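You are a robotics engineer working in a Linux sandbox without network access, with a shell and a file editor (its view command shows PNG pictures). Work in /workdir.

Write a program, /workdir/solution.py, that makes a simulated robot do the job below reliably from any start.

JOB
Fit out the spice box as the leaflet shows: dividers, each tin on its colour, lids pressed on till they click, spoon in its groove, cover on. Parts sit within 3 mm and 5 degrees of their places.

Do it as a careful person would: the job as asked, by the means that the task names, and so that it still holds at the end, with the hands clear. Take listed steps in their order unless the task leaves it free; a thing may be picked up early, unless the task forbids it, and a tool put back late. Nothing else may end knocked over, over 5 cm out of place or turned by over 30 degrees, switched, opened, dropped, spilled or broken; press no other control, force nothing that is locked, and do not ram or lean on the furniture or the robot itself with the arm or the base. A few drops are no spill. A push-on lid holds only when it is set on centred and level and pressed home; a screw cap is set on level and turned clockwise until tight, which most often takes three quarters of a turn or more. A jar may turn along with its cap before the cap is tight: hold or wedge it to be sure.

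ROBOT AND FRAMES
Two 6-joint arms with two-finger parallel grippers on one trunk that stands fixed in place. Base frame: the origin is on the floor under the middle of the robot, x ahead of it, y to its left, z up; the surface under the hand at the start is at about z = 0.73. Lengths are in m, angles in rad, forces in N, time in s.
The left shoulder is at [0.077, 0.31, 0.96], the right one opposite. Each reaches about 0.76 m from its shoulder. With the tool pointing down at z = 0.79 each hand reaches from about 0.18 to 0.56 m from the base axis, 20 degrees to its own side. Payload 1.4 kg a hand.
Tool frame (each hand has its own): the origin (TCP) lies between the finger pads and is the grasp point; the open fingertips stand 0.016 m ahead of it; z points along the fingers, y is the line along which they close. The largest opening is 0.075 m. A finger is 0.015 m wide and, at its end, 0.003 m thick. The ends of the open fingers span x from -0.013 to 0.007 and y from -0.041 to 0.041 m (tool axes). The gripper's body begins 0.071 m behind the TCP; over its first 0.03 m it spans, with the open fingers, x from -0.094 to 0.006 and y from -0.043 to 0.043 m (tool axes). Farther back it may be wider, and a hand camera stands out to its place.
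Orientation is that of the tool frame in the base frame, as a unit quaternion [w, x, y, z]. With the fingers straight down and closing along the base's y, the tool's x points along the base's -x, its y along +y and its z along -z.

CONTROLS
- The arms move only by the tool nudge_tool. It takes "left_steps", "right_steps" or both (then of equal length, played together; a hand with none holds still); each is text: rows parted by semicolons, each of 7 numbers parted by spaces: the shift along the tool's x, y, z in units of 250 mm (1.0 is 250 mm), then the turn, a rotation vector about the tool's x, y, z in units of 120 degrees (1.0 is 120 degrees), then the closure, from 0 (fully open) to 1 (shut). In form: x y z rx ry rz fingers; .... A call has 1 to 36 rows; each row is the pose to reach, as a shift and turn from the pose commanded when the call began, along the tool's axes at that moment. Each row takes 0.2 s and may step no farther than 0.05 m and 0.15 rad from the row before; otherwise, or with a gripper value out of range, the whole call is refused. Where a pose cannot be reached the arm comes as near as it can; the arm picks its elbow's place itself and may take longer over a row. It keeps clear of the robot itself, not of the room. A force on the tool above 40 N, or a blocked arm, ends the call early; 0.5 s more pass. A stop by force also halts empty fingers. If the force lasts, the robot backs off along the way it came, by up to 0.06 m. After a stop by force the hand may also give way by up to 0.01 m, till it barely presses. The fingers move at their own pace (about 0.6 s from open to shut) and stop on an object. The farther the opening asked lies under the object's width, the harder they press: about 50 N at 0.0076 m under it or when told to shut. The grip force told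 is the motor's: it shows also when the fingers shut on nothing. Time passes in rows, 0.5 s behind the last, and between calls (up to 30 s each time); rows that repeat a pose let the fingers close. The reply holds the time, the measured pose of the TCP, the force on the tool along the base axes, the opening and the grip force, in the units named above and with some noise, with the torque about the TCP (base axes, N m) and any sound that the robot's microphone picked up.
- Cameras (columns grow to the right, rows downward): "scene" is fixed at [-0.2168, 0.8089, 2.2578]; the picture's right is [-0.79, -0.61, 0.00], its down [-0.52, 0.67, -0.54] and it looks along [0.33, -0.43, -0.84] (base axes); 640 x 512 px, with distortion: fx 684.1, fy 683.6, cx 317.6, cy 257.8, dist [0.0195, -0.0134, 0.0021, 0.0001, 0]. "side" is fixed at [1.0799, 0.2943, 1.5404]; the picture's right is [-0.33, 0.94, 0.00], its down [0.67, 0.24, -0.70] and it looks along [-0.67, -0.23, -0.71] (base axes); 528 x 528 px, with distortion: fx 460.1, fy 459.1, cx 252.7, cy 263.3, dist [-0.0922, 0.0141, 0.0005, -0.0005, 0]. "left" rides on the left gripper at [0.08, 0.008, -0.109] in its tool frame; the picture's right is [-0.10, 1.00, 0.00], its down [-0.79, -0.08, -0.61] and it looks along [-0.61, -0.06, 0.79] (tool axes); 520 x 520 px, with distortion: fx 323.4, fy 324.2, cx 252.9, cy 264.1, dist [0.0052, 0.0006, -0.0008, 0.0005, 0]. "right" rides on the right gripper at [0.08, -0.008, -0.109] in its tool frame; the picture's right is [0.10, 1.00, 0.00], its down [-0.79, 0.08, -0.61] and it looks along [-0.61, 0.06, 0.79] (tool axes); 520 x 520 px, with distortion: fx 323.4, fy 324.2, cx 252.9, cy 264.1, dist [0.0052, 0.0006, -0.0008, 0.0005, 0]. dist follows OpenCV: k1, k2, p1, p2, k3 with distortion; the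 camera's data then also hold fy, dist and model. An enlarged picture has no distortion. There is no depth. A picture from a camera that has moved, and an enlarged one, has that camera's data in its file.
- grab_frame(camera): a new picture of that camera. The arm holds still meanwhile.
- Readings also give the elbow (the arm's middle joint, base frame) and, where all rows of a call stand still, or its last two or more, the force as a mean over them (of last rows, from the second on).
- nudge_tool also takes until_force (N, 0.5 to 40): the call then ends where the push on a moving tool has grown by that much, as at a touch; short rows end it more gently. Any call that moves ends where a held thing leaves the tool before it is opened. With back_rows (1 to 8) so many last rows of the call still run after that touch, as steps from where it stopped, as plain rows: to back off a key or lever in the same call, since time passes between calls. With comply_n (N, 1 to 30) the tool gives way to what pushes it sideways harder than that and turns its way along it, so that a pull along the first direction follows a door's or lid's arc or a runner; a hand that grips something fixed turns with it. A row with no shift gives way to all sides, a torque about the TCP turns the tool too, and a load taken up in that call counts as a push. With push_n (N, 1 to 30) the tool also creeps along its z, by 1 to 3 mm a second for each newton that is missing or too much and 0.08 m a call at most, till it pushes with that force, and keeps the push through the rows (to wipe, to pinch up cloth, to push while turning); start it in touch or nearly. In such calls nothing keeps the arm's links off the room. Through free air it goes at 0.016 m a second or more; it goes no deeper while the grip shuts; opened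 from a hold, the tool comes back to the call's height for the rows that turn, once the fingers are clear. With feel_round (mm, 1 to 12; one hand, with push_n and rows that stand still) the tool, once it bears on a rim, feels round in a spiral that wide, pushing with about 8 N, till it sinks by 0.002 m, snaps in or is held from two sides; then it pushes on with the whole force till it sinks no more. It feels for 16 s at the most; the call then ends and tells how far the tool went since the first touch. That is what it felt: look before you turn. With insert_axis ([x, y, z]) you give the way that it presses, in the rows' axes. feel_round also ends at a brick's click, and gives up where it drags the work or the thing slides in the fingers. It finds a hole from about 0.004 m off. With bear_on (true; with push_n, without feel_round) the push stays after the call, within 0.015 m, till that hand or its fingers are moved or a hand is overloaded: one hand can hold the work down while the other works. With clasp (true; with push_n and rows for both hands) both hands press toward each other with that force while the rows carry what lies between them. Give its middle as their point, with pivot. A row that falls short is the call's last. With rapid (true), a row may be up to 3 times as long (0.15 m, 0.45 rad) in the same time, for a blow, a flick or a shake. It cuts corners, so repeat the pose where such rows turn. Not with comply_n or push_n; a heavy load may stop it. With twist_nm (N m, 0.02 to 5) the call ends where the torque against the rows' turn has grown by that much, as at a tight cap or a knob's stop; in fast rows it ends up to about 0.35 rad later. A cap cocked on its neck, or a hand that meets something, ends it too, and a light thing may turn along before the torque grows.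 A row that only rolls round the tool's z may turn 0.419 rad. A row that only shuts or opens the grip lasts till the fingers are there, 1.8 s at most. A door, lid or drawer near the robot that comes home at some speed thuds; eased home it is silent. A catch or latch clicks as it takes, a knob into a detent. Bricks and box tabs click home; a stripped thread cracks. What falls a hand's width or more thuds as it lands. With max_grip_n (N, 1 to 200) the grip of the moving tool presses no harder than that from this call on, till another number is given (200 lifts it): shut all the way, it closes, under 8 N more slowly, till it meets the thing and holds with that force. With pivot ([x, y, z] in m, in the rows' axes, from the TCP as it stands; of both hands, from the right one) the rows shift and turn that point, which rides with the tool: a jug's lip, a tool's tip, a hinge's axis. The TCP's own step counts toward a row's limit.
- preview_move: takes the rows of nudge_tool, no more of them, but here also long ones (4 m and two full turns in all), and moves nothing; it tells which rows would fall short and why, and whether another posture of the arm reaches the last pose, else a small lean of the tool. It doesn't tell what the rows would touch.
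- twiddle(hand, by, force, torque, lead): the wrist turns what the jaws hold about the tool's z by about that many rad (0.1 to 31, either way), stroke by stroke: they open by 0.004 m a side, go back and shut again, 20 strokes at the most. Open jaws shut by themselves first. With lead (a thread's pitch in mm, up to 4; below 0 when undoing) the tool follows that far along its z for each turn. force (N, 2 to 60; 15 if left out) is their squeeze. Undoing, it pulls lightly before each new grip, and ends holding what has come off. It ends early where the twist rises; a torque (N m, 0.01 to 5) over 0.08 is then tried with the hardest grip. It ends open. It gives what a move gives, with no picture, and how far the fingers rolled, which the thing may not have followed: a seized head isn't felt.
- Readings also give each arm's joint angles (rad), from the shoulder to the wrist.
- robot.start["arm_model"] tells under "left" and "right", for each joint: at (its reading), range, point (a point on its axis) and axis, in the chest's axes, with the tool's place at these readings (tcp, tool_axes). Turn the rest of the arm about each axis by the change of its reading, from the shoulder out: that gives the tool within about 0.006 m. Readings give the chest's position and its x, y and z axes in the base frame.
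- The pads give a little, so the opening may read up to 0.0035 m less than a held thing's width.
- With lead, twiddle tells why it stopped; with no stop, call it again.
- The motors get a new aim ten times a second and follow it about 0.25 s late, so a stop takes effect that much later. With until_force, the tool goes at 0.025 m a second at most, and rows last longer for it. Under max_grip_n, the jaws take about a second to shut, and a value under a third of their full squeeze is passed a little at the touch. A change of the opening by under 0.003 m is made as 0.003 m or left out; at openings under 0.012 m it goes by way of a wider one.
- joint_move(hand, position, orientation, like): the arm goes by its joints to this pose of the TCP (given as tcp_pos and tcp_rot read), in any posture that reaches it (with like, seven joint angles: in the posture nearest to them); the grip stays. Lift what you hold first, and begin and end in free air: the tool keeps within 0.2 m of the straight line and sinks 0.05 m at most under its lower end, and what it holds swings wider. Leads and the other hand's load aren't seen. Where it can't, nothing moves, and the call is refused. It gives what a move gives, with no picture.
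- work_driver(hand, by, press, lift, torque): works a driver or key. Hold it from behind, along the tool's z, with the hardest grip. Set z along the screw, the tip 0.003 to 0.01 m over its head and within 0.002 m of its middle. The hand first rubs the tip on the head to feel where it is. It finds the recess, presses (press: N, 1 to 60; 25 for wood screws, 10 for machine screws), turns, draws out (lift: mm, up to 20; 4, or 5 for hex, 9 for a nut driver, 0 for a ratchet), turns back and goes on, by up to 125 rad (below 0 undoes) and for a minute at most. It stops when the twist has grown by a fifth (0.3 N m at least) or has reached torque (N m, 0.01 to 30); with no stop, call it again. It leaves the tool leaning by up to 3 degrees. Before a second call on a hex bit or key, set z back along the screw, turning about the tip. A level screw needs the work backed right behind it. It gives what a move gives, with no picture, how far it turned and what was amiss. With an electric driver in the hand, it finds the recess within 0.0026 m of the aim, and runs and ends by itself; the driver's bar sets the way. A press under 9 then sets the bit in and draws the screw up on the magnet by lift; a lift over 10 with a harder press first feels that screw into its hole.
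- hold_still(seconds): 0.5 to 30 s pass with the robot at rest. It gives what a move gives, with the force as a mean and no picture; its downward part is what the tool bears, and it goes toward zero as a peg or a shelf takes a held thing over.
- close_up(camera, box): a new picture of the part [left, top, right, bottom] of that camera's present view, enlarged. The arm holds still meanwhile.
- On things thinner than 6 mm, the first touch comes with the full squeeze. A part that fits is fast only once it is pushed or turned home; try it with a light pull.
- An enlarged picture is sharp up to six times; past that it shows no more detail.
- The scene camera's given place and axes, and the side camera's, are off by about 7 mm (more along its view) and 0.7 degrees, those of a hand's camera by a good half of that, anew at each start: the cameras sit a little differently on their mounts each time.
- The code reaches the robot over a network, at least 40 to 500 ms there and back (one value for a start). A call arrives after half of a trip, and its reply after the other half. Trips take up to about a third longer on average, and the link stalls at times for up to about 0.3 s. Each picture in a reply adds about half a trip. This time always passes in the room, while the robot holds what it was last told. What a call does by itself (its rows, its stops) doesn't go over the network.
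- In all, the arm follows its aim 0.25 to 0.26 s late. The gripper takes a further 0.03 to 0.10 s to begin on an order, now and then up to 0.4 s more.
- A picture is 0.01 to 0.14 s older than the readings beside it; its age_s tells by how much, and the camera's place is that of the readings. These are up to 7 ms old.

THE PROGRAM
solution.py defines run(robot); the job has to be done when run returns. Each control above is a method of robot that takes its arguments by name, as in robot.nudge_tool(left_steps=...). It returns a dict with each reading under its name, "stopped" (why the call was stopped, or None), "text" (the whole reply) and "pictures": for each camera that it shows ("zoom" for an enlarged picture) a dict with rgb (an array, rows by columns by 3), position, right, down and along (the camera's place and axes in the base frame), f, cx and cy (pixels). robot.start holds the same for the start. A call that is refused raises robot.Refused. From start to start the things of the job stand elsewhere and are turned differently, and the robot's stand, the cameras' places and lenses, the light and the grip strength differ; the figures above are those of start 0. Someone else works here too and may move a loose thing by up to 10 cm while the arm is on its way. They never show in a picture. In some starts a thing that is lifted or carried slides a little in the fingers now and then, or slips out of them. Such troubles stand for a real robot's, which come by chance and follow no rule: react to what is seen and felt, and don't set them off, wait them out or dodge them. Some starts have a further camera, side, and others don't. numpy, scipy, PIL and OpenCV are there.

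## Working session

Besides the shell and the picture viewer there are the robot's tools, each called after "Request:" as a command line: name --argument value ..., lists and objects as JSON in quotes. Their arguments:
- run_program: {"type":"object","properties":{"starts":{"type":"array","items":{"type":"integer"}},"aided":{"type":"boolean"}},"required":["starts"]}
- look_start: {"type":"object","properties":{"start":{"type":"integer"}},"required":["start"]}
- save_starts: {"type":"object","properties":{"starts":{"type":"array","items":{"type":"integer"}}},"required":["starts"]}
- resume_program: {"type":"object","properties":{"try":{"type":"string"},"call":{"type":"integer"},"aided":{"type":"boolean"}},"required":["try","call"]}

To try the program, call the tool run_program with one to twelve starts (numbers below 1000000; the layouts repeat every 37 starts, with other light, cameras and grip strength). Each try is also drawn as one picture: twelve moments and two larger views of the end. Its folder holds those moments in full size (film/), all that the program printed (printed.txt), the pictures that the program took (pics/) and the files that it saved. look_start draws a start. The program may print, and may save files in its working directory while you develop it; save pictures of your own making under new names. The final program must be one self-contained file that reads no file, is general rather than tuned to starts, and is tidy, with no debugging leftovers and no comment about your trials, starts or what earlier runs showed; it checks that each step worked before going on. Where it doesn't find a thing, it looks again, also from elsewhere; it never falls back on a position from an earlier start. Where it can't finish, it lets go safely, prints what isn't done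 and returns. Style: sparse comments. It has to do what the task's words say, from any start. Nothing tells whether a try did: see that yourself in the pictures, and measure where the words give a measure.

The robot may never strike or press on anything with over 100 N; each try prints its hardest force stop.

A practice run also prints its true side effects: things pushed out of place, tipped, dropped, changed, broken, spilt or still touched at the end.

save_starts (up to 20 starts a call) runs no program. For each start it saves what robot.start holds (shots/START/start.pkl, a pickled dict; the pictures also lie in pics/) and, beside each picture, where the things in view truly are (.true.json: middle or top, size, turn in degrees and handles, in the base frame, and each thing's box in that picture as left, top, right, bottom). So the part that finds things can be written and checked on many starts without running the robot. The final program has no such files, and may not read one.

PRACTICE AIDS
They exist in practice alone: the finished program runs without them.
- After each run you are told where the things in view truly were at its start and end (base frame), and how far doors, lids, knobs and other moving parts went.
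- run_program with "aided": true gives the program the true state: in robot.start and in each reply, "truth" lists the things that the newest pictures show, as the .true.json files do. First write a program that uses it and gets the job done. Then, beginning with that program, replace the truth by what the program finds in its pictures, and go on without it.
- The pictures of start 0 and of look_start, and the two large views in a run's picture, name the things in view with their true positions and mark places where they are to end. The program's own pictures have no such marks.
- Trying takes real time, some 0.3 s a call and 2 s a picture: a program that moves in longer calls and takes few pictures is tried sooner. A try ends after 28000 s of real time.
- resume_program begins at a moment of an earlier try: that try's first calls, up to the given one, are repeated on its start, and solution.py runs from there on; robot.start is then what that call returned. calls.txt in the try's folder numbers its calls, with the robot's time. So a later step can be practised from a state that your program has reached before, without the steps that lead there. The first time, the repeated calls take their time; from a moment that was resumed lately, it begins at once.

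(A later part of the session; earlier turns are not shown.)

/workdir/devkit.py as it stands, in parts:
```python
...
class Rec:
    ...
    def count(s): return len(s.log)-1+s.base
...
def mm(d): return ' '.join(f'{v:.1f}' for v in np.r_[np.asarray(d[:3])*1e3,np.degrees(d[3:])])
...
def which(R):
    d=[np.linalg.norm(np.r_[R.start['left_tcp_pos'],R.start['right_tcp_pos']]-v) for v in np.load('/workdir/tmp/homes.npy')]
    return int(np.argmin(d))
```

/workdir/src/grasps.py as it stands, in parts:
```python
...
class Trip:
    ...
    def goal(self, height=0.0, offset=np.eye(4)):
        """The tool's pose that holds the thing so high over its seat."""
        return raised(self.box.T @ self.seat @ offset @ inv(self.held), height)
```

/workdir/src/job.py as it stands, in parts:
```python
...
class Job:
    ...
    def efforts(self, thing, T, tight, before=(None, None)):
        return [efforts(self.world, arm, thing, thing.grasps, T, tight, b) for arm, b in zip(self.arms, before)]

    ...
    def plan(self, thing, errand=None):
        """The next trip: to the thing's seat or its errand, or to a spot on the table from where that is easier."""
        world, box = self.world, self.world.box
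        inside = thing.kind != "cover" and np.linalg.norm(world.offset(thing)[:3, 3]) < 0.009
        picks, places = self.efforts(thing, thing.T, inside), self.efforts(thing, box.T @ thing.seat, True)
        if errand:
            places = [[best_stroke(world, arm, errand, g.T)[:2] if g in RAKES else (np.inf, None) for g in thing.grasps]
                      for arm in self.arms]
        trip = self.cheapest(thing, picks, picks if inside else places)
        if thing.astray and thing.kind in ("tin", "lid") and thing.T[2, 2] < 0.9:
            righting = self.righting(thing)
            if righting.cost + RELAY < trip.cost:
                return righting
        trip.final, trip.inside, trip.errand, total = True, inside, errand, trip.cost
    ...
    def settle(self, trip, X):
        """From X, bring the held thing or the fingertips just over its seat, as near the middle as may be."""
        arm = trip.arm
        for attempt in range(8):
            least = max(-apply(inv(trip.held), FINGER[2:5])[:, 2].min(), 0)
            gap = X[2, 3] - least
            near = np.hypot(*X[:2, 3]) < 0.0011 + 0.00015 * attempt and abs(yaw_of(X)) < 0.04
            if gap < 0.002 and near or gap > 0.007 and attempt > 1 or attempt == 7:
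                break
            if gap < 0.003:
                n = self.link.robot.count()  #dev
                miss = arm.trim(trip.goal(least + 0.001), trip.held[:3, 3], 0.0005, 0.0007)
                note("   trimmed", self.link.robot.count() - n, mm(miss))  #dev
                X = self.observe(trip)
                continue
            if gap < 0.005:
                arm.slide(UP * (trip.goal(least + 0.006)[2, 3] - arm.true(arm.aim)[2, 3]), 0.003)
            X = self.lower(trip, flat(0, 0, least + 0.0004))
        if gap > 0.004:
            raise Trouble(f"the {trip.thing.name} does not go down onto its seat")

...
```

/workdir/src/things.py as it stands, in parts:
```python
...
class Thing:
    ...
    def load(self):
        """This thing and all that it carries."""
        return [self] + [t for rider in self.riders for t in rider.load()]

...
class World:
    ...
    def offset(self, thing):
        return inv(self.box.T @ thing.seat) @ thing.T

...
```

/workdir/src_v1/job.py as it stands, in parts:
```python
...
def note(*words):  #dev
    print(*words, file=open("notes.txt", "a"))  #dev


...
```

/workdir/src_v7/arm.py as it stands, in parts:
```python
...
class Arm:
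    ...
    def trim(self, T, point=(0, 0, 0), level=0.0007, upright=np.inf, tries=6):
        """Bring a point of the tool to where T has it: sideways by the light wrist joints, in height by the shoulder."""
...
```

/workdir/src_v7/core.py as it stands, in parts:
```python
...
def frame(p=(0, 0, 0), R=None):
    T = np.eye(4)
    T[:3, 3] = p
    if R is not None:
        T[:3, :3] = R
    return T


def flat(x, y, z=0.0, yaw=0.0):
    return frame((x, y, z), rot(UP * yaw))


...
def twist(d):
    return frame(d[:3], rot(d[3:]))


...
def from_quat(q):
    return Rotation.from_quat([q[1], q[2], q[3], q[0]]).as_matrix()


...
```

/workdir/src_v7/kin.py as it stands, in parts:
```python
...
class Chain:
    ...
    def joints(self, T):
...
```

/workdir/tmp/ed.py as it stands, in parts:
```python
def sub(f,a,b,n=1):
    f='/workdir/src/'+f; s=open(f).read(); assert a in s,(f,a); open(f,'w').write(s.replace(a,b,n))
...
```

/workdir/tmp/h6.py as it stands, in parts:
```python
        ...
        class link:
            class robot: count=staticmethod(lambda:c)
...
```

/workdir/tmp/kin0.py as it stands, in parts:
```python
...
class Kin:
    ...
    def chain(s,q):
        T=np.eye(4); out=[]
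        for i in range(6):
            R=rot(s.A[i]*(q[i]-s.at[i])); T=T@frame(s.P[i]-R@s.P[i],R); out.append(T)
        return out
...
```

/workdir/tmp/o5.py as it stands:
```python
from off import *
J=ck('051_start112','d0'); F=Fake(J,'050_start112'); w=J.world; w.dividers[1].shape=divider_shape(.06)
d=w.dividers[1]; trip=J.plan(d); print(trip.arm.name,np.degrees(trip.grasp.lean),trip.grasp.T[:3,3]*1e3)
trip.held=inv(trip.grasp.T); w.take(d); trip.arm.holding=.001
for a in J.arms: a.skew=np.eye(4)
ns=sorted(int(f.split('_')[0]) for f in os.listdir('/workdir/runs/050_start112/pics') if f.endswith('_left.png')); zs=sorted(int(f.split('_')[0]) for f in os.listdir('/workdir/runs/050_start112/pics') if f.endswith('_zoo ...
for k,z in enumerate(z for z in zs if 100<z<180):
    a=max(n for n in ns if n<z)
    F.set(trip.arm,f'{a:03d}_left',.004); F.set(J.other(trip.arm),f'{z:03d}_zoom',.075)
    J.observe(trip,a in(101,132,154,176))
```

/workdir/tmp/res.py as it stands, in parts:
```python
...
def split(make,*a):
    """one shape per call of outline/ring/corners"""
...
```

```bash
cd /workdir; cut -c1-170 runs/052_start117/notes.txt; echo; cut -c1-170 runs/053_start113/notes.txt
```

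```text
spoon left final cost 0.29 lean 0 bend 2.06 1.38 t 1568.1 call 715
 one 0.86/99 0.8 1.0 -0.0 0.8 -4.9 3.1
 seen 0.56/204 0.2 0.9 3.8 16.0 -1.0 3.0 z 7.7 c 721
 seen 0.82/99 1.0 -0.0 -0.9 0.0 0.0 -0.2 z 6.9 c 723
 down 5.4 [-0.1, 0.7, 1.4]
 trim 0 0.3 -0.1 -5.4 -0.1
  feel 5.4 [-0.1, 0.7, 1.4]
  feel 3.3 [0.5, 0.5, 3.3]
  feel 1.2 [-0.2, -1.0, 2.6]
  feel -1.0 [0.1, 0.6, 3.0]
  feel -3.0 [-0.8, 1.4, 2.6]
  feel -3.5 [-0.4, 0.9, 4.8]
  feel -4.5 [-1.8, 1.2, 14.3]
 grip 0.0049 55.4
  obs -1.5 -1.3 64.9 -0.0 1.1 0.6 | 0.75/72 -1.8 0.1 6.6 0.4 1.7 -0.3 | 0.77/383 -0.4 -0.9 0.8 -0.0 0.3 -0.2 0.64/381 0.8 1.2 -0.4 0.1 -0.1 0.1 | F 2.1 c 734
  obs 1.3 -0.4 27.4 0.0 0.1 -0.0 | 0.81/77 -1.6 0.1 6.4 0.3 1.6 -0.3 | 0.60/323 0.2 0.1 -0.1 0.0 -0.0 -0.0 0.77/303 0.2 -0.2 -0.1 0.0 -0.1 0.1 | F 0.8 c 737
  obs 1.3 -1.1 10.8 -0.0 -0.8 -0.1 | 0.82/77 -1.2 0.1 6.0 0.3 0.8 -0.3 | 0.57/262 0.0 -0.1 -0.1 0.0 0.0 0.0 0.77/256 -0.7 0.5 0.1 0.0 -0.1 0.0 | F 0.3 c 740
 SETTLE 0
  obs -0.9 0.5 6.7 -0.0 -0.4 -0.0 | 0.93/87 -1.3 0.1 5.8 0.3 0.5 -0.3 | 0.59/262 -0.1 0.1 0.0 0.0 0.1 0.0 0.80/267 0.5 -0.0 -0.0 0.0 0.0 -0.1 | F 0.9 c 744
  obs -2.0 -0.9 10.1 -0.0 -0.1 -0.1 | 0.87/82 -1.2 -0.0 5.7 0.4 0.6 -0.3 | 0.57/261 0.2 0.0 -0.1 0.0 0.0 -0.0 0.83/288 1.5 -0.3 -0.1 0.0 0.1 -0.1 | F 0.8 c 748
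  obs -1.8 -0.9 10.1 -0.0 -0.4 -0.1 | 0.83/79 -1.0 -0.0 5.8 0.4 0.3 -0.2 | 0.57/262 -0.0 0.1 -0.1 0.0 0.0 -0.0 0.82/273 0.0 -0.1 0.0 0.0 -0.0 -0.0 | F 0.8 c 750
 SETTLE 1
  obs -2.7 -1.4 6.0 0.0 0.2 -0.1 | 0.83/79 -1.3 0.0 5.6 0.6 0.7 -0.3 | 0.58/259 -0.0 -0.0 -0.0 0.0 0.1 0.0 0.82/261 -0.3 -0.1 0.2 0.0 -0.0 -0.0 | F 0.7 c 754
   trimmed 2 0.0 -0.3 -0.7 -0.1
  obs -0.2 -0.7 6.9 0.0 -0.6 0.0 | 0.87/82 -1.1 -0.0 5.6 0.7 0.3 -0.2 | 0.59/260 -0.0 -0.0 0.0 -0.0 0.1 -0.0 0.80/263 0.2 -0.3 0.3 0.0 0.0 -0.0 | F -0.4 c 758
  obs -1.0 -1.3 11.3 -0.0 0.1 0.1 | 0.86/81 -1.2 -0.0 5.7 0.9 0.4 -0.3 | 0.57/260 0.1 0.1 -0.1 0.0 0.0 -0.0 0.80/272 0.4 -0.0 -0.3 0.0 -0.0 -0.0 | F 0.2 c 762
  obs -0.9 -1.4 11.1 0.0 -0.2 0.0 | 0.85/80 -1.1 -0.0 5.6 0.9 0.1 -0.3 | 0.56/259 -0.0 0.0 -0.1 0.0 0.0 0.0 0.80/274 -0.0 0.0 0.1 0.0 -0.0 0.0 | F 0.2 c 764
 SETTLE 2
  obs 2.6 1.3 7.0 0.0 0.1 -0.2 | 0.83/78 -1.2 0.0 5.5 0.8 0.4 -0.3 | 0.61/263 -0.1 -0.2 0.1 -0.0 0.2 0.1 0.78/262 -0.0 0.0 -0.3 0.0 0.0 -0.1 | F 0.4 c 767
   trimmed 6 0.2 -0.4 -0.2 -0.3
  obs -0.1 -1.2 5.6 -0.0 1.1 0.2 | 0.82/78 -1.3 0.1 5.8 1.2 0.6 -0.3 | 0.60/260 -0.4 0.2 0.1 -0.0 0.2 -0.0 0.79/272 -0.0 0.8 1.2 0.0 -0.1 0.1 | F -2.6 c 775
  obs 1.8 1.0 11.4 0.0 0.2 -0.0 | 0.84/80 -1.1 0.2 5.7 0.9 0.5 -0.2 | 0.59/264 0.1 0.0 0.0 -0.0 0.1 -0.0 0.78/247 -1.7 -0.5 -1.2 0.0 -0.1 0.1 | F 1.5 c 779
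  obs 1.5 0.7 11.3 0.0 0.3 -0.1 | 0.90/85 -1.3 0.0 5.8 0.9 0.6 -0.2 | 0.60/267 0.0 -0.0 0.0 -0.0 0.1 0.0 0.77/271 0.1 0.1 -0.0 -0.0 -0.0 0.0 | F 1.5 c 781
 SETTLE 3
  obs 2.7 2.7 5.8 -0.0 -0.6 -0.1 | 0.87/82 -1.1 0.1 5.4 0.8 0.2 -0.2 | 0.62/266 -0.1 0.0 0.1 -0.0 0.2 0.0 0.77/264 0.4 -0.3 0.4 0.0 0.0 -0.0 | F 1.7 c 784
   trimmed 4 -0.1 0.5 0.3 0.1
  obs 1.3 -0.9 5.4 -0.0 -0.3 -0.1 | 0.81/77 -1.2 0.1 5.6 1.3 0.4 -0.2 | 0.60/259 0.1 0.0 0.1 0.0 0.1 -0.0 0.78/265 -0.5 1.1 0.8 0.0 -0.1 0.1 | F -1.5 c 790
   trimmed 6 0.7 -1.9 1.0 0.4
  obs -1.6 -0.6 6.9 0.0 1.0 -0.3 | 0.86/81 -1.3 0.1 5.8 1.6 0.7 -0.2 | 0.60/257 0.0 0.1 0.0 0.0 0.1 -0.0 0.77/255 0.2 -1.2 -0.9 0.0 0.1 -0.1 | F 0.4 c 798
   trimmed 6 0.4 0.9 -0.3 0.2
  obs -0.0 -0.9 6.5 0.0 0.5 -0.2 | 0.88/83 -1.2 0.1 5.6 1.3 1.0 -0.2 | 0.60/262 -0.0 -0.0 0.1 -0.0 0.1 0.0 0.81/275 1.4 0.4 -0.4 0.0 0.0 -0.0 | F 0.7 c 806
  obs 0.7 -0.6 10.3 -0.0 -0.1 -0.1 | 0.84/81 -1.1 0.1 5.8 1.4 0.7 -0.2 | 0.58/265 0.2 0.0 -0.1 0.0 0.0 -0.0 0.79/256 -1.5 0.3 0.6 -0.0 -0.1 0.1 | F 1.9 c 810
  obs 0.4 -0.7 10.3 -0.0 -0.3 -0.2 | 0.84/80 -1.3 0.1 5.9 1.4 0.5 -0.2 | 0.60/269 -0.0 0.0 0.0 0.0 0.1 0.0 0.79/267 0.1 -0.0 0.1 0.0 0.0 0.0 | F 1.9 c 812
 SETTLE 4
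  obs 3.0 4.0 7.0 -0.0 -0.1 -0.2 | 0.79/75 -1.2 0.0 5.3 1.2 0.7 -0.3 | 0.61/261 -0.0 -0.1 0.1 -0.0 0.1 0.0 0.77/268 0.9 -0.9 -0.6 0.0 0.1 -0.1 | F 0.9 c 816
   trimmed 6 -0.2 0.4 -0.7 -0.2
  obs -0.0 -0.6 5.6 0.0 0.7 -0.1 | 0.74/71 -1.3 0.1 5.5 1.9 0.9 -0.3 | 0.61/265 -0.0 -0.0 0.1 -0.0 0.1 0.0 0.82/284 0.9 0.7 0.6 -0.0 0.1 0.1 | F 0.5 c 824
  obs 2.3 -1.0 10.5 -0.0 -0.3 -0.0 | 0.85/81 -1.1 0.0 5.7 1.9 0.6 -0.3 | 0.58/262 -0.1 0.1 0.0 0.0 0.1 -0.0 0.78/261 -0.9 -0.1 -0.1 0.0 -0.0 -0.0 | F 1.3 c 828
  obs 2.3 -1.0 10.5 -0.0 -0.1 -0.0 | 0.84/79 -1.2 0.1 5.7 1.9 0.8 -0.3 | 0.58/261 0.0 -0.0 0.0 0.0 0.1 -0.0 0.76/259 -0.0 -0.0 -0.0 0.0 -0.0 -0.0 | F 1.3 c 830
 SETTLE 5
  obs 0.5 0.3 5.4 0.0 -0.1 0.2 | 0.83/80 -1.2 0.1 5.6 2.1 0.6 -0.2 | 0.60/261 0.2 -0.2 0.1 -0.0 0.1 0.0 0.79/238 -1.7 0.4 -0.0 -0.0 -0.1 0.1 | F 1.4 c 834
  rests 0.9 0.3 0.1 -0.1 -0.1 0.5 | 0.90/211 | 0.63/369 0.2 0.1 -0.0 0.0 -0.0 -0.1 0.77/375 1.1 -0.7 1.0 -0.0 0.1 -0.0 c 838
   self/others 0.90/212:0.9,0.4 0.87/163:-1.9,-0.2 0.84/137:1.0,0.7 0.73/88:1.0,-1.3 0.87/148:-0.4,-0.4 0.79/152:-0.7,0.8 0.58/77:-1.4,0.8

yellow tin left final cost 1.21 lean 10 bend 1.08 1.08 t 398.1 call 167
 seen 0.00/0 0.0 0.0 0.0 0.0 0.0 0.0 z 0.4 c 170
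   guess 0.70 0.41 gap 8 [ 178.8 -104.8    1.2] tilt 1 0.62/49 0.71/46
   guess 0.70 0.41 gap 8 [ 178.8 -104.8    1.2] tilt 1 0.62/49 0.71/46
   guess 0.70 0.41 gap 8 [ 178.8 -104.8    1.2] tilt 1 0.62/49 0.72/47
   guess 0.70 0.21 gap -3 [421.6 140.2   3. ] tilt 9 0.37/36 0.00/0
   guess 0.76 0.44 gap 8 [ 178.9 -104.7    1.1] tilt 1 0.62/49 0.69/45
   guess 0.74 0.36 gap 12 [ 178.7 -109.8    4.8] tilt 1 0.67/51 0.43/27
   guess 0.70 0.42 gap 9 [ 178.5 -105.2    1.4] tilt 1 0.69/55 0.69/44
   guess 0.69 0.24 gap 15 [ 182.9 -112.6   16.9] tilt 23 0.42/27 0.38/23
   guess 0.69 0.00 gap 38 [ 188.5 -137.3   35. ] tilt 10 0.46/32 0.26/14
   guess 0.68 0.00 gap 23 [ 178.1 -124.7   18.2] tilt 7 0.51/36 0.23/13
 find yellow tin 0 2 0.46 0.44 False c 176
yellow tin left final cost 1.91 lean 20 bend 0.93 1.06 t 432.2 call 176
 seen 0.80/36 -2.2 -1.3 0.1 -0.0 0.0 -0.0 z 0.1 c 179
 seen 0.50/10 -1.2 0.2 0.0 0.0 0.0 -0.0 z 0.1 c 181
 down 0.4 [-0.1, 1.3, 0.9]
 trim 1 -0.9 -0.0 -0.3 0.1
 grip 0.0455 60.0
  obs 2.3 -1.8 59.3 0.1 -1.4 -0.6 | 0.68/112 0.4 -0.0 -0.3 -0.3 -1.7 0.1 | 0.94/887 -1.1 -1.5 0.5 0.2 -0.2 -0.0 0.76/831 0.8 -1.3 1.9 0.2 -0.2 0.2 | F 1.2 c 188
  obs -0.6 -0.1 36.9 0.3 -1.1 0.1 | 0.72/120 0.7 -0.2 0.0 -0.3 -2.4 0.1 | 0.76/792 0.2 -0.0 0.1 0.0 -0.0 -0.0 0.92/812 -1.9 1.0 0.1 -0.0 -0.0 0.2 | F 2.0 c 191
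  obs 2.6 0.5 7.4 -0.0 0.5 0.1 | 0.69/106 -0.0 -0.0 0.1 -0.3 -1.4 0.1 | 0.74/767 0.1 0.1 0.1 0.0 0.0 -0.0 0.89/775 0.3 0.2 -0.0 0.0 -0.0 0.0 | F 1.0 c 194
 SETTLE 0
  obs -0.6 2.8 0.1 0.2 0.5 0.2 | 0.77/112 0.0 0.0 -0.2 -0.3 -1.2 0.1 | 0.76/775 0.1 0.0 0.2 0.0 -0.0 -0.0 0.89/766 1.4 -0.2 0.2 0.0 0.0 -0.2 | F 1.6 c 197
   trimmed 6 -2.2 -0.1 -1.0 0.1
  obs 1.2 -1.5 1.8 -0.3 -0.1 -0.0 | 0.75/111 0.2 -0.0 -0.1 -0.3 -1.4 0.1 | 0.76/790 -0.4 0.1 0.1 0.0 0.0 -0.0 0.89/762 -0.3 -0.2 0.1 0.0 -0.0 0.0 | F -0.5 c 205
   trimmed 6 1.6 -1.2 -0.1 -0.0
  obs -1.3 2.3 0.8 0.3 0.3 0.0 | 0.74/111 0.2 -0.1 -0.2 -0.3 -1.3 0.1 | 0.75/766 0.1 0.0 0.2 0.0 0.0 -0.0 0.89/778 -0.8 0.5 0.2 -0.0 0.0 0.1 | F -1.2 c 213
   trimmed 6 0.5 -0.3 0.9 -0.2
  obs -0.9 1.4 0.3 0.0 -0.0 0.4 | 0.77/114 0.0 -0.2 -0.2 -0.3 -1.2 0.1 | 0.77/786 0.1 0.2 0.1 0.0 0.0 -0.0 0.89/773 -0.0 0.6 -0.4 0.1 0.0 -0.0 | F -0.2 c 221
  obs 3.1 -2.4 10.1 -0.1 -0.8 -0.2 | 0.72/106 0.1 -0.2 0.2 -0.3 -1.6 0.1 | 0.75/777 0.1 -0.0 0.2 0.0 0.0 -0.0 0.88/759 0.8 -1.5 -0.1 -0.0 -0.0 -0.0 | F 0.5 c 225
  obs 3.1 -2.4 10.1 -0.1 -0.9 -0.2 | 0.71/109 0.1 -0.2 0.1 -0.4 -1.6 0.1 | 0.75/779 -0.1 -0.0 0.1 0.0 0.0 -0.0 0.90/777 0.1 -0.0 -0.0 -0.1 -0.0 -0.0 | F 0.5 c 227
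 SETTLE 1
  obs -2.4 -2.0 0.4 0.1 0.0 -0.0 | 0.76/109 0.2 -0.2 -0.1 -0.4 -1.4 0.1 | 0.75/774 0.3 0.0 0.1 0.0 0.0 0.0 0.89/762 -0.4 0.3 0.3 -0.0 0.0 -0.0 | F 1.5 c 230
   trimmed 3 0.3 -0.1 0.3 -0.2
  obs -1.1 0.8 0.7 1.1 -0.3 0.2 | 0.76/110 -0.3 -0.2 0.1 -0.4 -1.0 0.1 | 0.74/762 -0.1 0.1 0.1 0.0 0.0 0.0 0.86/751 -0.0 0.3 0.3 0.1 0.1 -0.0 | F 0.1 c 235
  obs -0.1 -0.9 9.1 0.6 -0.6 0.2 | 0.71/108 -0.1 -0.1 -0.0 -0.3 -1.2 0.1 | 0.74/764 0.3 0.0 0.2 0.0 0.0 -0.0 0.88/769 -0.9 -0.0 -0.1 -0.0 -0.1 0.2 | F 0.1 c 239
  obs -0.2 -0.8 9.0 0.7 -0.5 0.2 | 0.74/112 -0.2 -0.0 -0.0 -0.3 -1.1 0.1 | 0.75/772 0.0 -0.0 0.2 0.0 0.0 -0.0 0.88/769 -0.0 0.1 0.1 0.0 -0.0 0.0 | F 0.1 c 241
 SETTLE 2
  obs 0.8 -1.1 1.3 0.2 -0.2 0.2 | 0.77/113 -0.4 -0.0 0.2 -0.3 -0.9 0.1 | 0.74/769 0.0 -0.0 0.2 0.0 0.0 -0.0 0.84/723 -0.7 -0.0 -0.2 -0.0 -0.0 0.1 | F 0.7 c 244
   trimmed 6 0.6 0.5 0.3 0.0
  obs -0.4 1.2 0.2 0.3 0.4 0.2 | 0.78/115 -0.1 -0.2 0.2 -0.3 -1.1 0.1 | 0.75/768 0.2 0.0 0.2 0.0 0.0 0.0 0.85/733 0.7 0.7 0.1 0.1 0.0 -0.1 | F -0.6 c 252
  obs 2.6 1.3 7.9 0.6 -0.5 0.3 | 0.76/114 -0.1 -0.0 0.2 -0.3 -1.3 0.1 | 0.75/770 0.1 0.1 0.3 0.0 -0.0 -0.0 0.86/749 0.1 -0.9 0.5 0.0 -0.0 0.0 | F -0.7 c 256
  obs 2.4 1.3 7.9 0.6 -0.5 0.3 | 0.76/115 -0.2 -0.0 0.2 -0.3 -1.2 0.1 | 0.76/783 -0.1 -0.0 0.2 0.0 -0.0 -0.0 0.87/753 0.1 0.1 0.0 -0.0 -0.0 -0.0 | F -0.7 c 258
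 SETTLE 3
  obs 2.7 1.8 0.7 0.2 -0.2 -0.0 | 0.78/116 -0.3 -0.0 0.3 -0.3 -1.1 0.1 | 0.75/769 0.5 -0.1 0.1 -0.0 -0.0 -0.0 0.85/729 -1.4 0.2 -0.5 -0.1 -0.0 0.2 | F 0.6 c 261
   trimmed 6 2.1 -1.0 0.3 -0.1
  obs -1.3 2.7 0.3 -0.1 0.9 0.1 | 0.77/114 -0.1 0.0 0.1 -0.3 -1.1 0.1 | 0.75/768 0.2 -0.0 0.2 -0.0 -0.0 0.0 0.86/748 -0.4 0.5 0.1 -0.0 0.1 0.0 | F -1.7 c 269
   trimmed 6 -1.7 -0.0 -0.3 0.2
  obs 1.2 -0.0 1.0 -0.5 0.4 0.1 | 0.76/113 -0.2 0.1 0.1 -0.2 -1.2 0.1 | 0.75/772 -0.1 -0.0 0.1 -0.0 -0.0 -0.0 0.86/733 0.9 -0.3 -0.2 0.0 0.0 -0.2 | F -0.8 c 277
  obs 2.3 1.6 7.9 -0.3 -0.2 -0.2 | 0.75/113 -0.1 0.1 0.1 -0.2 -1.3 0.1 | 0.75/770 0.0 0.1 0.1 -0.0 -0.0 0.0 0.87/762 0.6 -0.7 0.3 -0.0 0.0 -0.0 | F 0.4 c 281
  obs 2.4 1.4 8.0 -0.3 -0.3 -0.2 | 0.76/115 0.0 0.0 0.1 -0.2 -1.4 0.1 | 0.74/764 0.0 0.0 0.1 -0.0 -0.0 -0.0 0.89/773 -0.1 0.0 -0.1 -0.0 0.0 0.0 | F 0.4 c 283
 SETTLE 4
  obs 3.1 1.7 0.4 0.1 -0.0 -0.1 | 0.79/118 -0.3 0.0 0.2 -0.2 -1.1 0.1 | 0.75/774 0.1 -0.0 0.1 0.0 -0.0 -0.0 0.86/736 -1.5 0.8 -0.6 -0.0 -0.0 0.2 | F 1.5 c 286
   trimmed 4 -0.1 0.1 -0.2 -0.0
  obs -0.1 0.5 0.6 -0.5 0.8 0.1 | 0.76/112 -0.2 0.1 0.1 -0.1 -1.2 0.1 | 0.74/760 -0.0 0.1 0.1 -0.0 -0.0 0.0 0.86/739 0.2 0.2 0.3 0.0 0.0 0.0 | F 1.0 c 292
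  obs 4.3 0.4 8.9 -0.1 -0.5 0.2 | 0.72/109 0.2 0.0 0.1 -0.2 -1.6 0.1 | 0.74/761 0.0 -0.0 0.1 -0.0 -0.0 -0.0 0.88/758 0.7 -1.0 0.1 0.0 -0.0 -0.1 | F -0.4 c 296
  obs 4.3 0.3 8.9 -0.1 -0.5 0.2 | 0.72/109 0.1 0.0 0.0 -0.2 -1.6 0.1 | 0.73/758 -0.0 -0.0 0.1 -0.0 -0.0 0.0 0.89/762 0.1 0.0 -0.0 -0.0 -0.0 -0.0 | F -0.4 c 298
 SETTLE 5
  obs -0.9 5.1 -0.1 0.2 0.5 0.4 | 0.75/113 0.4 -0.1 -0.4 -0.3 -1.3 0.1 | 0.74/756 -0.2 -0.3 0.0 0.0 -0.0 0.0 0.89/762 -0.1 1.0 -0.4 -0.0 0.0 -0.0 | F 0.7 c 301
   trimmed 3 0.1 -0.1 -0.2 0.0
  obs -0.4 0.6 1.1 -1.3 0.6 0.0 | 0.74/109 0.1 -0.1 -0.2 -0.3 -1.1 0.1 | 0.74/759 -0.1 0.0 0.0 0.0 -0.0 0.0 0.88/757 0.3 -0.4 0.4 -0.0 0.0 0.0 | F -1.0 c 306
  rests -0.2 0.0 -0.2 -0.4 0.7 -0.1 | 0.89/182 | 0.74/777 0.1 0.0 0.0 -0.0 -0.1 -0.0 0.93/885 -0.5 -0.2 0.4 0.1 -0.0 0.1 c 310
   self/others 0.85/175:-0.3,-0.0 0.87/192:1.4,-0.2
```

```bash
cd /workdir && cat > tmp/tr.py <<'E'
import sys; sys.path.insert(0,'/workdir'); from devkit import *; from job import *
run,a,b=sys.argv[1],int(sys.argv[2]),int(sys.argv[3])
d=glob.glob(f'/workdir/runs/{run}*')[0]; L=pickle.load(open(d+'/log.pkl','rb')); base=int(open(d+'/calls.txt').read().split('\n')[-2].split()[0])-(len(L)-1)
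J=pickle.load(open(min(glob.glob('/workdir/ck/*.pkl'),key=lambda f:np.linalg.norm(np.array(os.path.basename(f)[:-4].split('_'),float)-np.array(key(L[0][2]).split('_'),float))),'rb'))[0]
arm=J.arms[0]; aim=arm.aim; np.set_printoptions(precision=2,suppress=True,linewidth=200)
q0=None
for i,(name,k,r,t) in enumerate(L):
    if 'left_steps' in k:
        row=np.array(k['left_steps'].split(';')[-1].split(),float); aim=aim@twist(row[:6]*ROW)
    if a<=i+base<=b and 'left_tcp_pos' in r and name=='nudge_tool':
        q=np.array(r['left_joint angles'])[JOINTS]; qa=arm.chain.joints(aim); qt=arm.chain.joints(frame(r['left_tcp_pos'],from_quat(r['left_tcp_rot'])))
        if q0 is None: q0=q; p0=np.array(r['left_tcp_pos'])
        print(i+base,'aim',np.degrees(qa-q0),'q',np.degrees(q-q0),'aim-q /play',(qa-q)/PLAY,'p',(r['left_tcp_pos']-p0)*1e3,r['left_wrist_force'])
E
./py tmp/tr.py 053 195 221; echo; ./py tmp/tr.py 053 259 277; echo;  ./py tmp/tr.py 052 782 806
```

```text
195 aim [ 0.06  0.08 -0.19 -0.21 -0.    0.21] q [0. 0. 0. 0. 0. 0.] aim-q /play [ 0.42  0.33 -0.65 -0.43 -0.01  0.39] p [0. 0. 0.] [-3.5, 0.9, 1.6]
198 aim [ 0.07 -0.35 -0.19 -0.79 -0.71 -0.59] q [-0.11  0.   -0.69 -0.17  0.   -0.17] aim-q /play [ 1.21 -1.4   1.66 -1.28 -1.42 -0.79] p [ 4.7 -0.7  1.6] [-4.2, 0.1, 0.8]
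199 aim [ 0.07  0.48 -0.18  0.65 -1.06 -0.7 ] q [-0.11  0.17 -0.11 -0.11 -0.57 -0.29] aim-q /play [ 1.23  1.22 -0.23  1.6  -0.98 -0.78] p [ 0.1 -1.4 -0.2] [2.7, 0.8, 1.8]
200 aim [ 0.07 -0.31 -0.18 -0.73  0.08 -0.7 ] q [ 0.    0.   -0.17 -0.29 -0.4  -0.29] aim-q /play [ 0.49 -1.22 -0.03 -0.93  0.97 -0.78] p [ 2.  -2.   0.8] [7.3, -0.8, -2.1]
201 aim [ 0.08 -0.31 -0.18  0.18  0.37  0.37] q [ 0.11  0.   -0.52 -0.29  0.   -0.06] aim-q /play [-0.26 -1.25  1.13  0.98  0.75  0.81] p [ 3.2 -1.7  0.7] [3.5, -0.2, -1.9]
202 aim [ 0.08 -0.32 -0.17  0.55  0.37  0.5 ] q [ 0.11  0.   -0.4   0.23  0.11  0.  ] aim-q /play [-0.23 -1.28  0.76  0.66  0.52  0.94] p [ 1.5 -0.8  1.4] [0.9, 0.4, -1.4]
203 aim [ 0.08 -0.33 -0.17 -0.3  -0.48 -0.52] q [ 0.11  0.   -0.8   0.11  0.11 -0.06] aim-q /play [-0.22 -1.31  2.12 -0.86 -1.18 -0.88] p [ 3.9 -1.3  1.9] [-3.5, 1.0, -0.5]
206 aim [ 0.09  0.42 -0.16  0.88 -0.48  0.49] q [ 0.    0.17 -0.29  0.29  0.    0.  ] aim-q /play [ 0.57  0.99  0.41  1.25 -0.95  0.93] p [-0.1 -0.4 -0.1] [-0.3, 0.1, 1.2]
207 aim [ 0.09 -0.25 -0.16 -0.4  -0.48 -0.51] q [ 0.11  0.17 -0.69  0.29 -0.11 -0.06] aim-q /play [-0.17 -1.68  1.76 -1.44 -0.73 -0.84] p [ 2.3 -1.4  1.4] [-2.5, 0.4, -0.8]
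208 aim [ 0.09 -0.25 -0.16  0.82  0.46  0.54] q [-0.11  0.06 -0.52  0.52  0.    0.  ] aim-q /play [ 1.38 -1.25  1.2   0.64  0.92  1.01] p [0.7 0.1 1. ] [-2.8, 1.6, -0.7]
209 aim [ 0.1  -0.26 -0.15 -0.21 -0.62 -0.54] q [ 0.11  0.   -0.29  0.11  0.   -0.06] aim-q /play [-0.13 -1.05  0.46 -0.67 -1.23 -0.91] p [ 0.4 -1.   0.7] [7.9, -0.5, -2.5]
210 aim [ 0.1  -0.27 -0.15 -0.59  0.53  0.46] q [ 0.    0.06 -0.69  0.    0.    0.  ] aim-q /play [ 0.65 -1.31  1.81 -1.23  1.06  0.87] p [ 3.6 -1.1  1.4] [-3.5, 0.3, 0.4]
211 aim [ 0.1  -0.28 -0.14  0.85  0.53  0.46] q [ 0.    0.   -0.4   0.4   0.11  0.  ] aim-q /play [ 0.67 -1.11  0.87  0.94  0.83  0.88] p [0.4 0.2 1. ] [1.2, -0.7, -1.2]
214 aim [ 0.1  -0.28 -0.14 -0.42  0.53  0.55] q [ 0.11  0.   -0.29  0.11  0.23  0.11] aim-q /play [-0.07 -1.14  0.5  -1.12  0.59  0.81] p [ 1.1 -0.6  0.6] [-0.9, 0.5, -1.4]
215 aim [ 0.11 -0.29 -0.13 -0.67  0.79  0.64] q [ 0.    0.06 -0.4  -0.11  0.23  0.11] aim-q /play [ 0.72 -1.4   0.89 -1.16  1.12  0.99] p [ 2.6 -0.2  0.1] [-4.3, 0.6, -1.2]
216 aim [ 0.11 -0.26 -0.13  0.48 -0.25 -0.38] q [ 0.11 -0.11 -0.11  0.    0.11  0.  ] aim-q /play [-0.03 -0.58 -0.05  1.01 -0.73 -0.72] p [ 0.9 -0.8  0.8] [2.1, 0.4, -1.1]
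217 aim [ 0.11 -0.27 -0.13 -0.63  0.76  0.67] q [ 0.11 -0.11 -0.4  -0.17  0.11  0.11] aim-q /play [-0.01 -0.6   0.92 -0.95  1.3   1.05] p [ 2.8 -1.1  1. ] [-3.6, 1.5, -0.5]
218 aim [ 0.12 -0.27 -0.12  0.44  0.96  0.75] q [ 0.11 -0.34  0.29 -0.29  0.23  0.52] aim-q /play [ 0.01  0.28 -1.36  1.51  1.46  0.44] p [ 0.5 -0.7  0.6] [6.8, -0.9, -0.8]
219 aim [ 0.12 -0.28 -0.12 -1.07  1.14 -0.15] q [ 0.   -0.4   0.4  -0.57  0.29  0.4 ] aim-q /play [ 0.8   0.49 -1.73 -1.03  1.7  -1.04] p [ 1.4 -0.1  0.3] [6.3, -1.7, -0.2]

259 aim [ 0.06 -0.09  0.61 -0.33 -0.45 -0.13] q [0. 0. 0. 0. 0. 0.] aim-q /play [ 0.38 -0.37  2.02 -0.69 -0.89 -0.25] p [0. 0. 0.] [-2.3, 1.6, 0.6]
262 aim [ 0.06 -0.1   0.61  0.62 -1.35 -0.58] q [ 0.    0.    0.52  0.34 -0.63 -0.23] aim-q /play [ 0.4  -0.41  0.32  0.57 -1.44 -0.66] p [-3.4 -0.7  0.6] [-2.6, -0.3, -1.3]
263 aim [ 0.06 -0.11  0.61 -0.66 -1.76 -0.58] q [ 0.    0.    0.63 -0.06 -0.8  -0.23] aim-q /play [ 0.43 -0.44 -0.05 -1.26 -1.92 -0.66] p [-2.8 -1.8  0.2] [4.2, -0.4, -1.3]
264 aim [ 0.07 -0.12  0.62 -1.08 -1.83  0.29] q [ 0.    0.    0.63 -0.46 -1.2  -0.11] aim-q /play [ 0.45 -0.47 -0.04 -1.29 -1.25  0.76] p [-1.  -2.6  0.1] [2.1, -0.8, -0.5]
265 aim [ 0.07 -0.12  0.62 -1.08 -0.64  0.29] q [-0.06  0.    0.52 -0.57 -1.15 -0.11] aim-q /play [ 0.85 -0.49  0.35 -1.05  1.01  0.76] p [-0.2 -2.   0.2] [-4.0, 0.0, -0.9]
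266 aim [ 0.07 -0.13  0.63  0.05 -1.65 -0.69] q [ 0.    0.    0.4  -0.57 -1.03 -0.23] aim-q /play [ 0.49 -0.52  0.75  1.3  -1.23 -0.87] p [-0.1 -2.5  0.3] [3.5, -0.2, -0.1]
267 aim [ 0.08 -0.14  0.63  0.35 -0.57  0.36] q [-0.06 -0.11  0.69 -0.17 -1.03 -0.11] aim-q /play [ 0.9  -0.1  -0.19  1.09  0.93  0.89] p [-3.  -1.3  0. ] [3.6, -1.9, -1.7]
270 aim [ 0.08 -0.15  0.63 -1.13 -1.59 -0.6 ] q [ 0.   -0.23  0.92 -0.4  -1.03 -0.23] aim-q /play [ 0.53  0.33 -0.94 -1.51 -1.13 -0.7 ] p [-2.7 -1.8  0.2] [7.0, -1.0, -2.3]
271 aim [ 0.08 -0.15  0.64 -1.58 -1.6   0.3 ] q [ 0.   -0.11  0.4  -1.09 -1.15 -0.11] aim-q /play [ 0.55 -0.16  0.79 -1.03 -0.9   0.79] p [ 2.2 -2.8  0.4] [-0.6, 0.0, 0.7]
272 aim [ 0.09 -0.16  0.64  0.11 -1.6   0.31] q [ 0.11 -0.11  0.4  -0.4  -1.32 -0.11] aim-q /play [-0.19 -0.19  0.81  1.06 -0.56  0.8 ] p [-0.9 -3.3  1.3] [-4.4, 0.4, -1.2]
273 aim [ 0.09 -0.17  0.65  0.11 -0.55  0.44] q [-0.06 -0.11  0.52 -0.17 -1.2  -0.11] aim-q /play [ 0.98 -0.22  0.44  0.59  1.31  1.04] p [-1.  -2.1  1.9] [-0.9, 0.9, -1.0]
274 aim [ 0.09  0.23  0.65 -0.77 -0.55 -0.75] q [ 0.    0.17  0.4  -0.29 -0.92 -0.23] aim-q /play [ 0.62  0.23  0.84 -1.    0.74 -0.98] p [-1.4 -1.5 -0.7] [-6.3, 2.0, 3.3]
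275 aim [ 0.1  -0.2   0.66 -0.76 -1.54 -0.75] q [ 0.    0.11  0.   -0.17 -0.92 -0.23] aim-q /play [ 0.64 -1.25  2.19 -1.23 -1.24 -0.98] p [ 0.7 -2.2  0.9] [1.1, -1.1, -0.8]

782 aim [-0.24  0.26 -0.04 -0.08  0.03 -0.2 ] q [0. 0. 0. 0. 0. 0.] aim-q /play [-1.59  1.03 -0.14 -0.17  0.06 -0.38] p [0. 0. 0.] [0.9, 0.0, 1.7]
785 aim [-0.23  0.24 -0.02  1.23  0.72 -0.19] q [-0.11  0.    0.    0.92  0.23  0.  ] aim-q /play [-0.75  0.95 -0.05  0.64  0.99 -0.36] p [-2.7  3.8  0.2] [-3.8, 1.7, 0.3]
786 aim [-0.22  0.22  0.01  0.37 -0.36 -0.18] q [ 0.    0.11 -0.11  0.8   0.    0.  ] aim-q /play [-1.45  0.42  0.41 -0.9  -0.73 -0.33] p [-2.1  1.9  0.2] [-2.9, 2.8, 2.4]
787 aim [-0.21  0.2   0.03  1.39  0.61 -0.17] q [-0.11  0.    0.29  0.92  0.11  0.  ] aim-q /play [-0.61  0.79 -0.84  0.98  0.99 -0.31] p [-4.2  4.4 -1. ] [-1.8, -0.2, -0.3]
788 aim [-0.19 -0.44  0.06  0.21 -0.37 -0.59] q [-0.11 -0.17  0.17  0.52 -0.17 -0.17] aim-q /play [-0.54 -1.07 -0.37 -0.65 -0.39 -0.78] p [-2.4  2.5  0.2] [5.3, -3.7, -1.5]
791 aim [-0.18 -0.52  0.09  0.06  0.56  0.35] q [ 0.   -0.17  0.    0.4   0.23 -0.06] aim-q /play [-1.23 -1.39  0.28 -0.71  0.66  0.77] p [-0.9  1.6  1.5] [3.8, -2.8, -2.2]
792 aim [-0.17 -0.54  0.11  1.02  0.9   0.47] q [-0.11 -0.29  0.06  0.57  0.34 -0.06] aim-q /play [-0.39 -1.01  0.17  0.93  1.12  1.  ] p [-0.9  2.7  2.1] [4.3, -2.5, -3.2]
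793 aim [-0.16  0.01  0.13  1.01  0.9   0.59] q [ 0.   -0.11  0.    0.92  0.34  0.34] aim-q /play [-1.08  0.52  0.45  0.2   1.12  0.46] p [-2.4  3.   1.2] [-4.4, 3.4, 0.4]
794 aim [-0.15 -0.    0.16  0.36  1.05 -0.3 ] q [ 0.   -0.11  0.17  0.69  0.52  0.34] aim-q /play [-1.01  0.44 -0.05 -0.69  1.07 -1.22] p [-2.8  3.8  0.7] [1.5, -1.7, 0.1]
795 aim [-0.14 -0.02  0.18 -0.05  1.05 -0.52] q [ 0.11  0.   -0.34  0.69  0.63  0.23] aim-q /play [-1.7  -0.09  1.76 -1.53  0.84 -1.41] p [-0.7  2.   1.5] [-3.4, 2.8, 0.5]
796 aim [-0.13 -0.04  0.21  1.35  1.14 -0.74] q [-0.11 -0.11  0.29  0.69  0.74 -0.29] aim-q /play [-0.1   0.29 -0.26  1.38  0.78 -0.86] p [-2.1  4.8  0.1] [-0.3, 1.5, 0.4]
799 aim [-0.12 -0.06  0.23  0.1  -0.2   0.43] q [ 0.23 -0.11  0.17  0.52  0.23  0.23] aim-q /play [-2.32  0.21  0.2  -0.86 -0.87  0.38] p [-3.3  2.  -0.4] [-1.0, 1.1, -0.4]
800 aim [-0.11 -0.08  0.26  0.1   1.02 -0.25] q [0.   0.   0.17 0.52 0.4  0.23] aim-q /play [-0.72 -0.33  0.29 -0.87  1.24 -0.91] p [-2.4  3.   0.2] [-2.4, 1.8, -0.5]
801 aim [-0.1  -0.1   0.28  0.97  1.02 -0.46] q [ 0.   -0.11  0.57  0.57  0.52  0.11] aim-q /play [-0.64  0.06 -0.97  0.82  1.01 -1.09] p [-4.3  4.9 -0.7] [2.4, -1.3, -0.5]
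802 aim [-0.09 -0.5   0.31 -0.22 -0.09 -0.66] q [ 0.11 -0.17  0.46  0.17  0.23  0.11] aim-q /play [-1.33 -1.3  -0.51 -0.82 -0.64 -1.46] p [-2.8  2.   0.2] [1.9, -1.4, -2.9]
803 aim [-0.07 -0.52  0.33  0.66  0.94 -0.73] q [ 0.   -0.4   0.46  0.4   0.34 -0.06] aim-q /play [-0.5  -0.46 -0.42  0.53  1.18 -1.26] p [-2.3  3.1  1.4] [-2.5, 1.3, -1.3]
804 aim [-0.06 -0.06  0.36 -0.05 -0.13 -0.78] q [ 0.11 -0.29  0.46  0.29  0.11 -0.17] aim-q /play [-1.19  0.89 -0.33 -0.7  -0.5  -1.14] p [-3.   2.2  0.6] [1.0, -0.4, 0.7]
```

```bash
cd /workdir && cat > tmp/e2.py <<'E'
import sys; sys.path.insert(0,'/workdir/tmp')
from ed import *
sub('job.py','''                miss = arm.trim(trip.goal(least + 0.001), trip.held[:3, 3], 0.0005, 0.0007)
                note("   trimmed", self.link.robot.count() - n, mm(miss))  #dev
''','''                for level in (0.0005, 0.001):
                    arm.trim(trip.goal(least + 0.001), trip.held[:3, 3], level, 0.0008)
                note("   trimmed", self.link.robot.count() - n)  #dev
''')
sub('job.py','''        picks, places = self.efforts(thing, thing.T, inside), self.efforts(thing, box.T @ thing.seat, True)
''','''        aside = np.clip(world.offset(thing)[1, 3], -0.0025, 0.0025) if inside and thing is world.spoon else 0
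        picks = self.efforts(thing, thing.T @ flat(0, -aside), inside)
        places = self.efforts(thing, box.T @ thing.seat, True)
''')
E
python3 tmp/e2.py; ./py tmp/o5.py 2>&1 | cut -c1-200
```

```text
Traceback (most recent call last):
  File "/workdir/tmp/o5.py", line 3, in <module>
    d=w.dividers[1]; trip=J.plan(d); print(trip.arm.name,np.degrees(trip.grasp.lean),trip.grasp.T[:3,3]*1e3)
                          ~~~~~~^^^
  File "/workdir/src/job.py", line 197, in plan
    picks = self.efforts(thing, thing.T @ flat(0, -aside), inside)
  File "/workdir/src/job.py", line 183, in efforts
    return [efforts(self.world, arm, thing, thing.grasps, T, tight, b) for arm, b in zip(self.arms, before)]
            ~~~~~~~^^^^^^^^^^^^^^^^^^^^^^^^^^^^^^^^^^^^^^^^^^^^^^^^^^^
  File "/workdir/src/grasps.py", line 153, in efforts
    gap, berth = world.clearance(apply(S @ grasp.T, P), room, thing), arm.berth(S @ grasp.T, P)
                 ~~~~~~~~~~~~~~~^^^^^^^^^^^^^^^^^^^^^^^^^^^^^^^^^^^^
  File "/workdir/src/things.py", line 154, in clearance
    fixed = np.minimum(P[:, 1] - self.edge + 0.01, P[:, 2] - TABLE + 0.006)
                                 ^^^^^^^^^
AttributeError: 'World' object has no attribute 'edge'
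```

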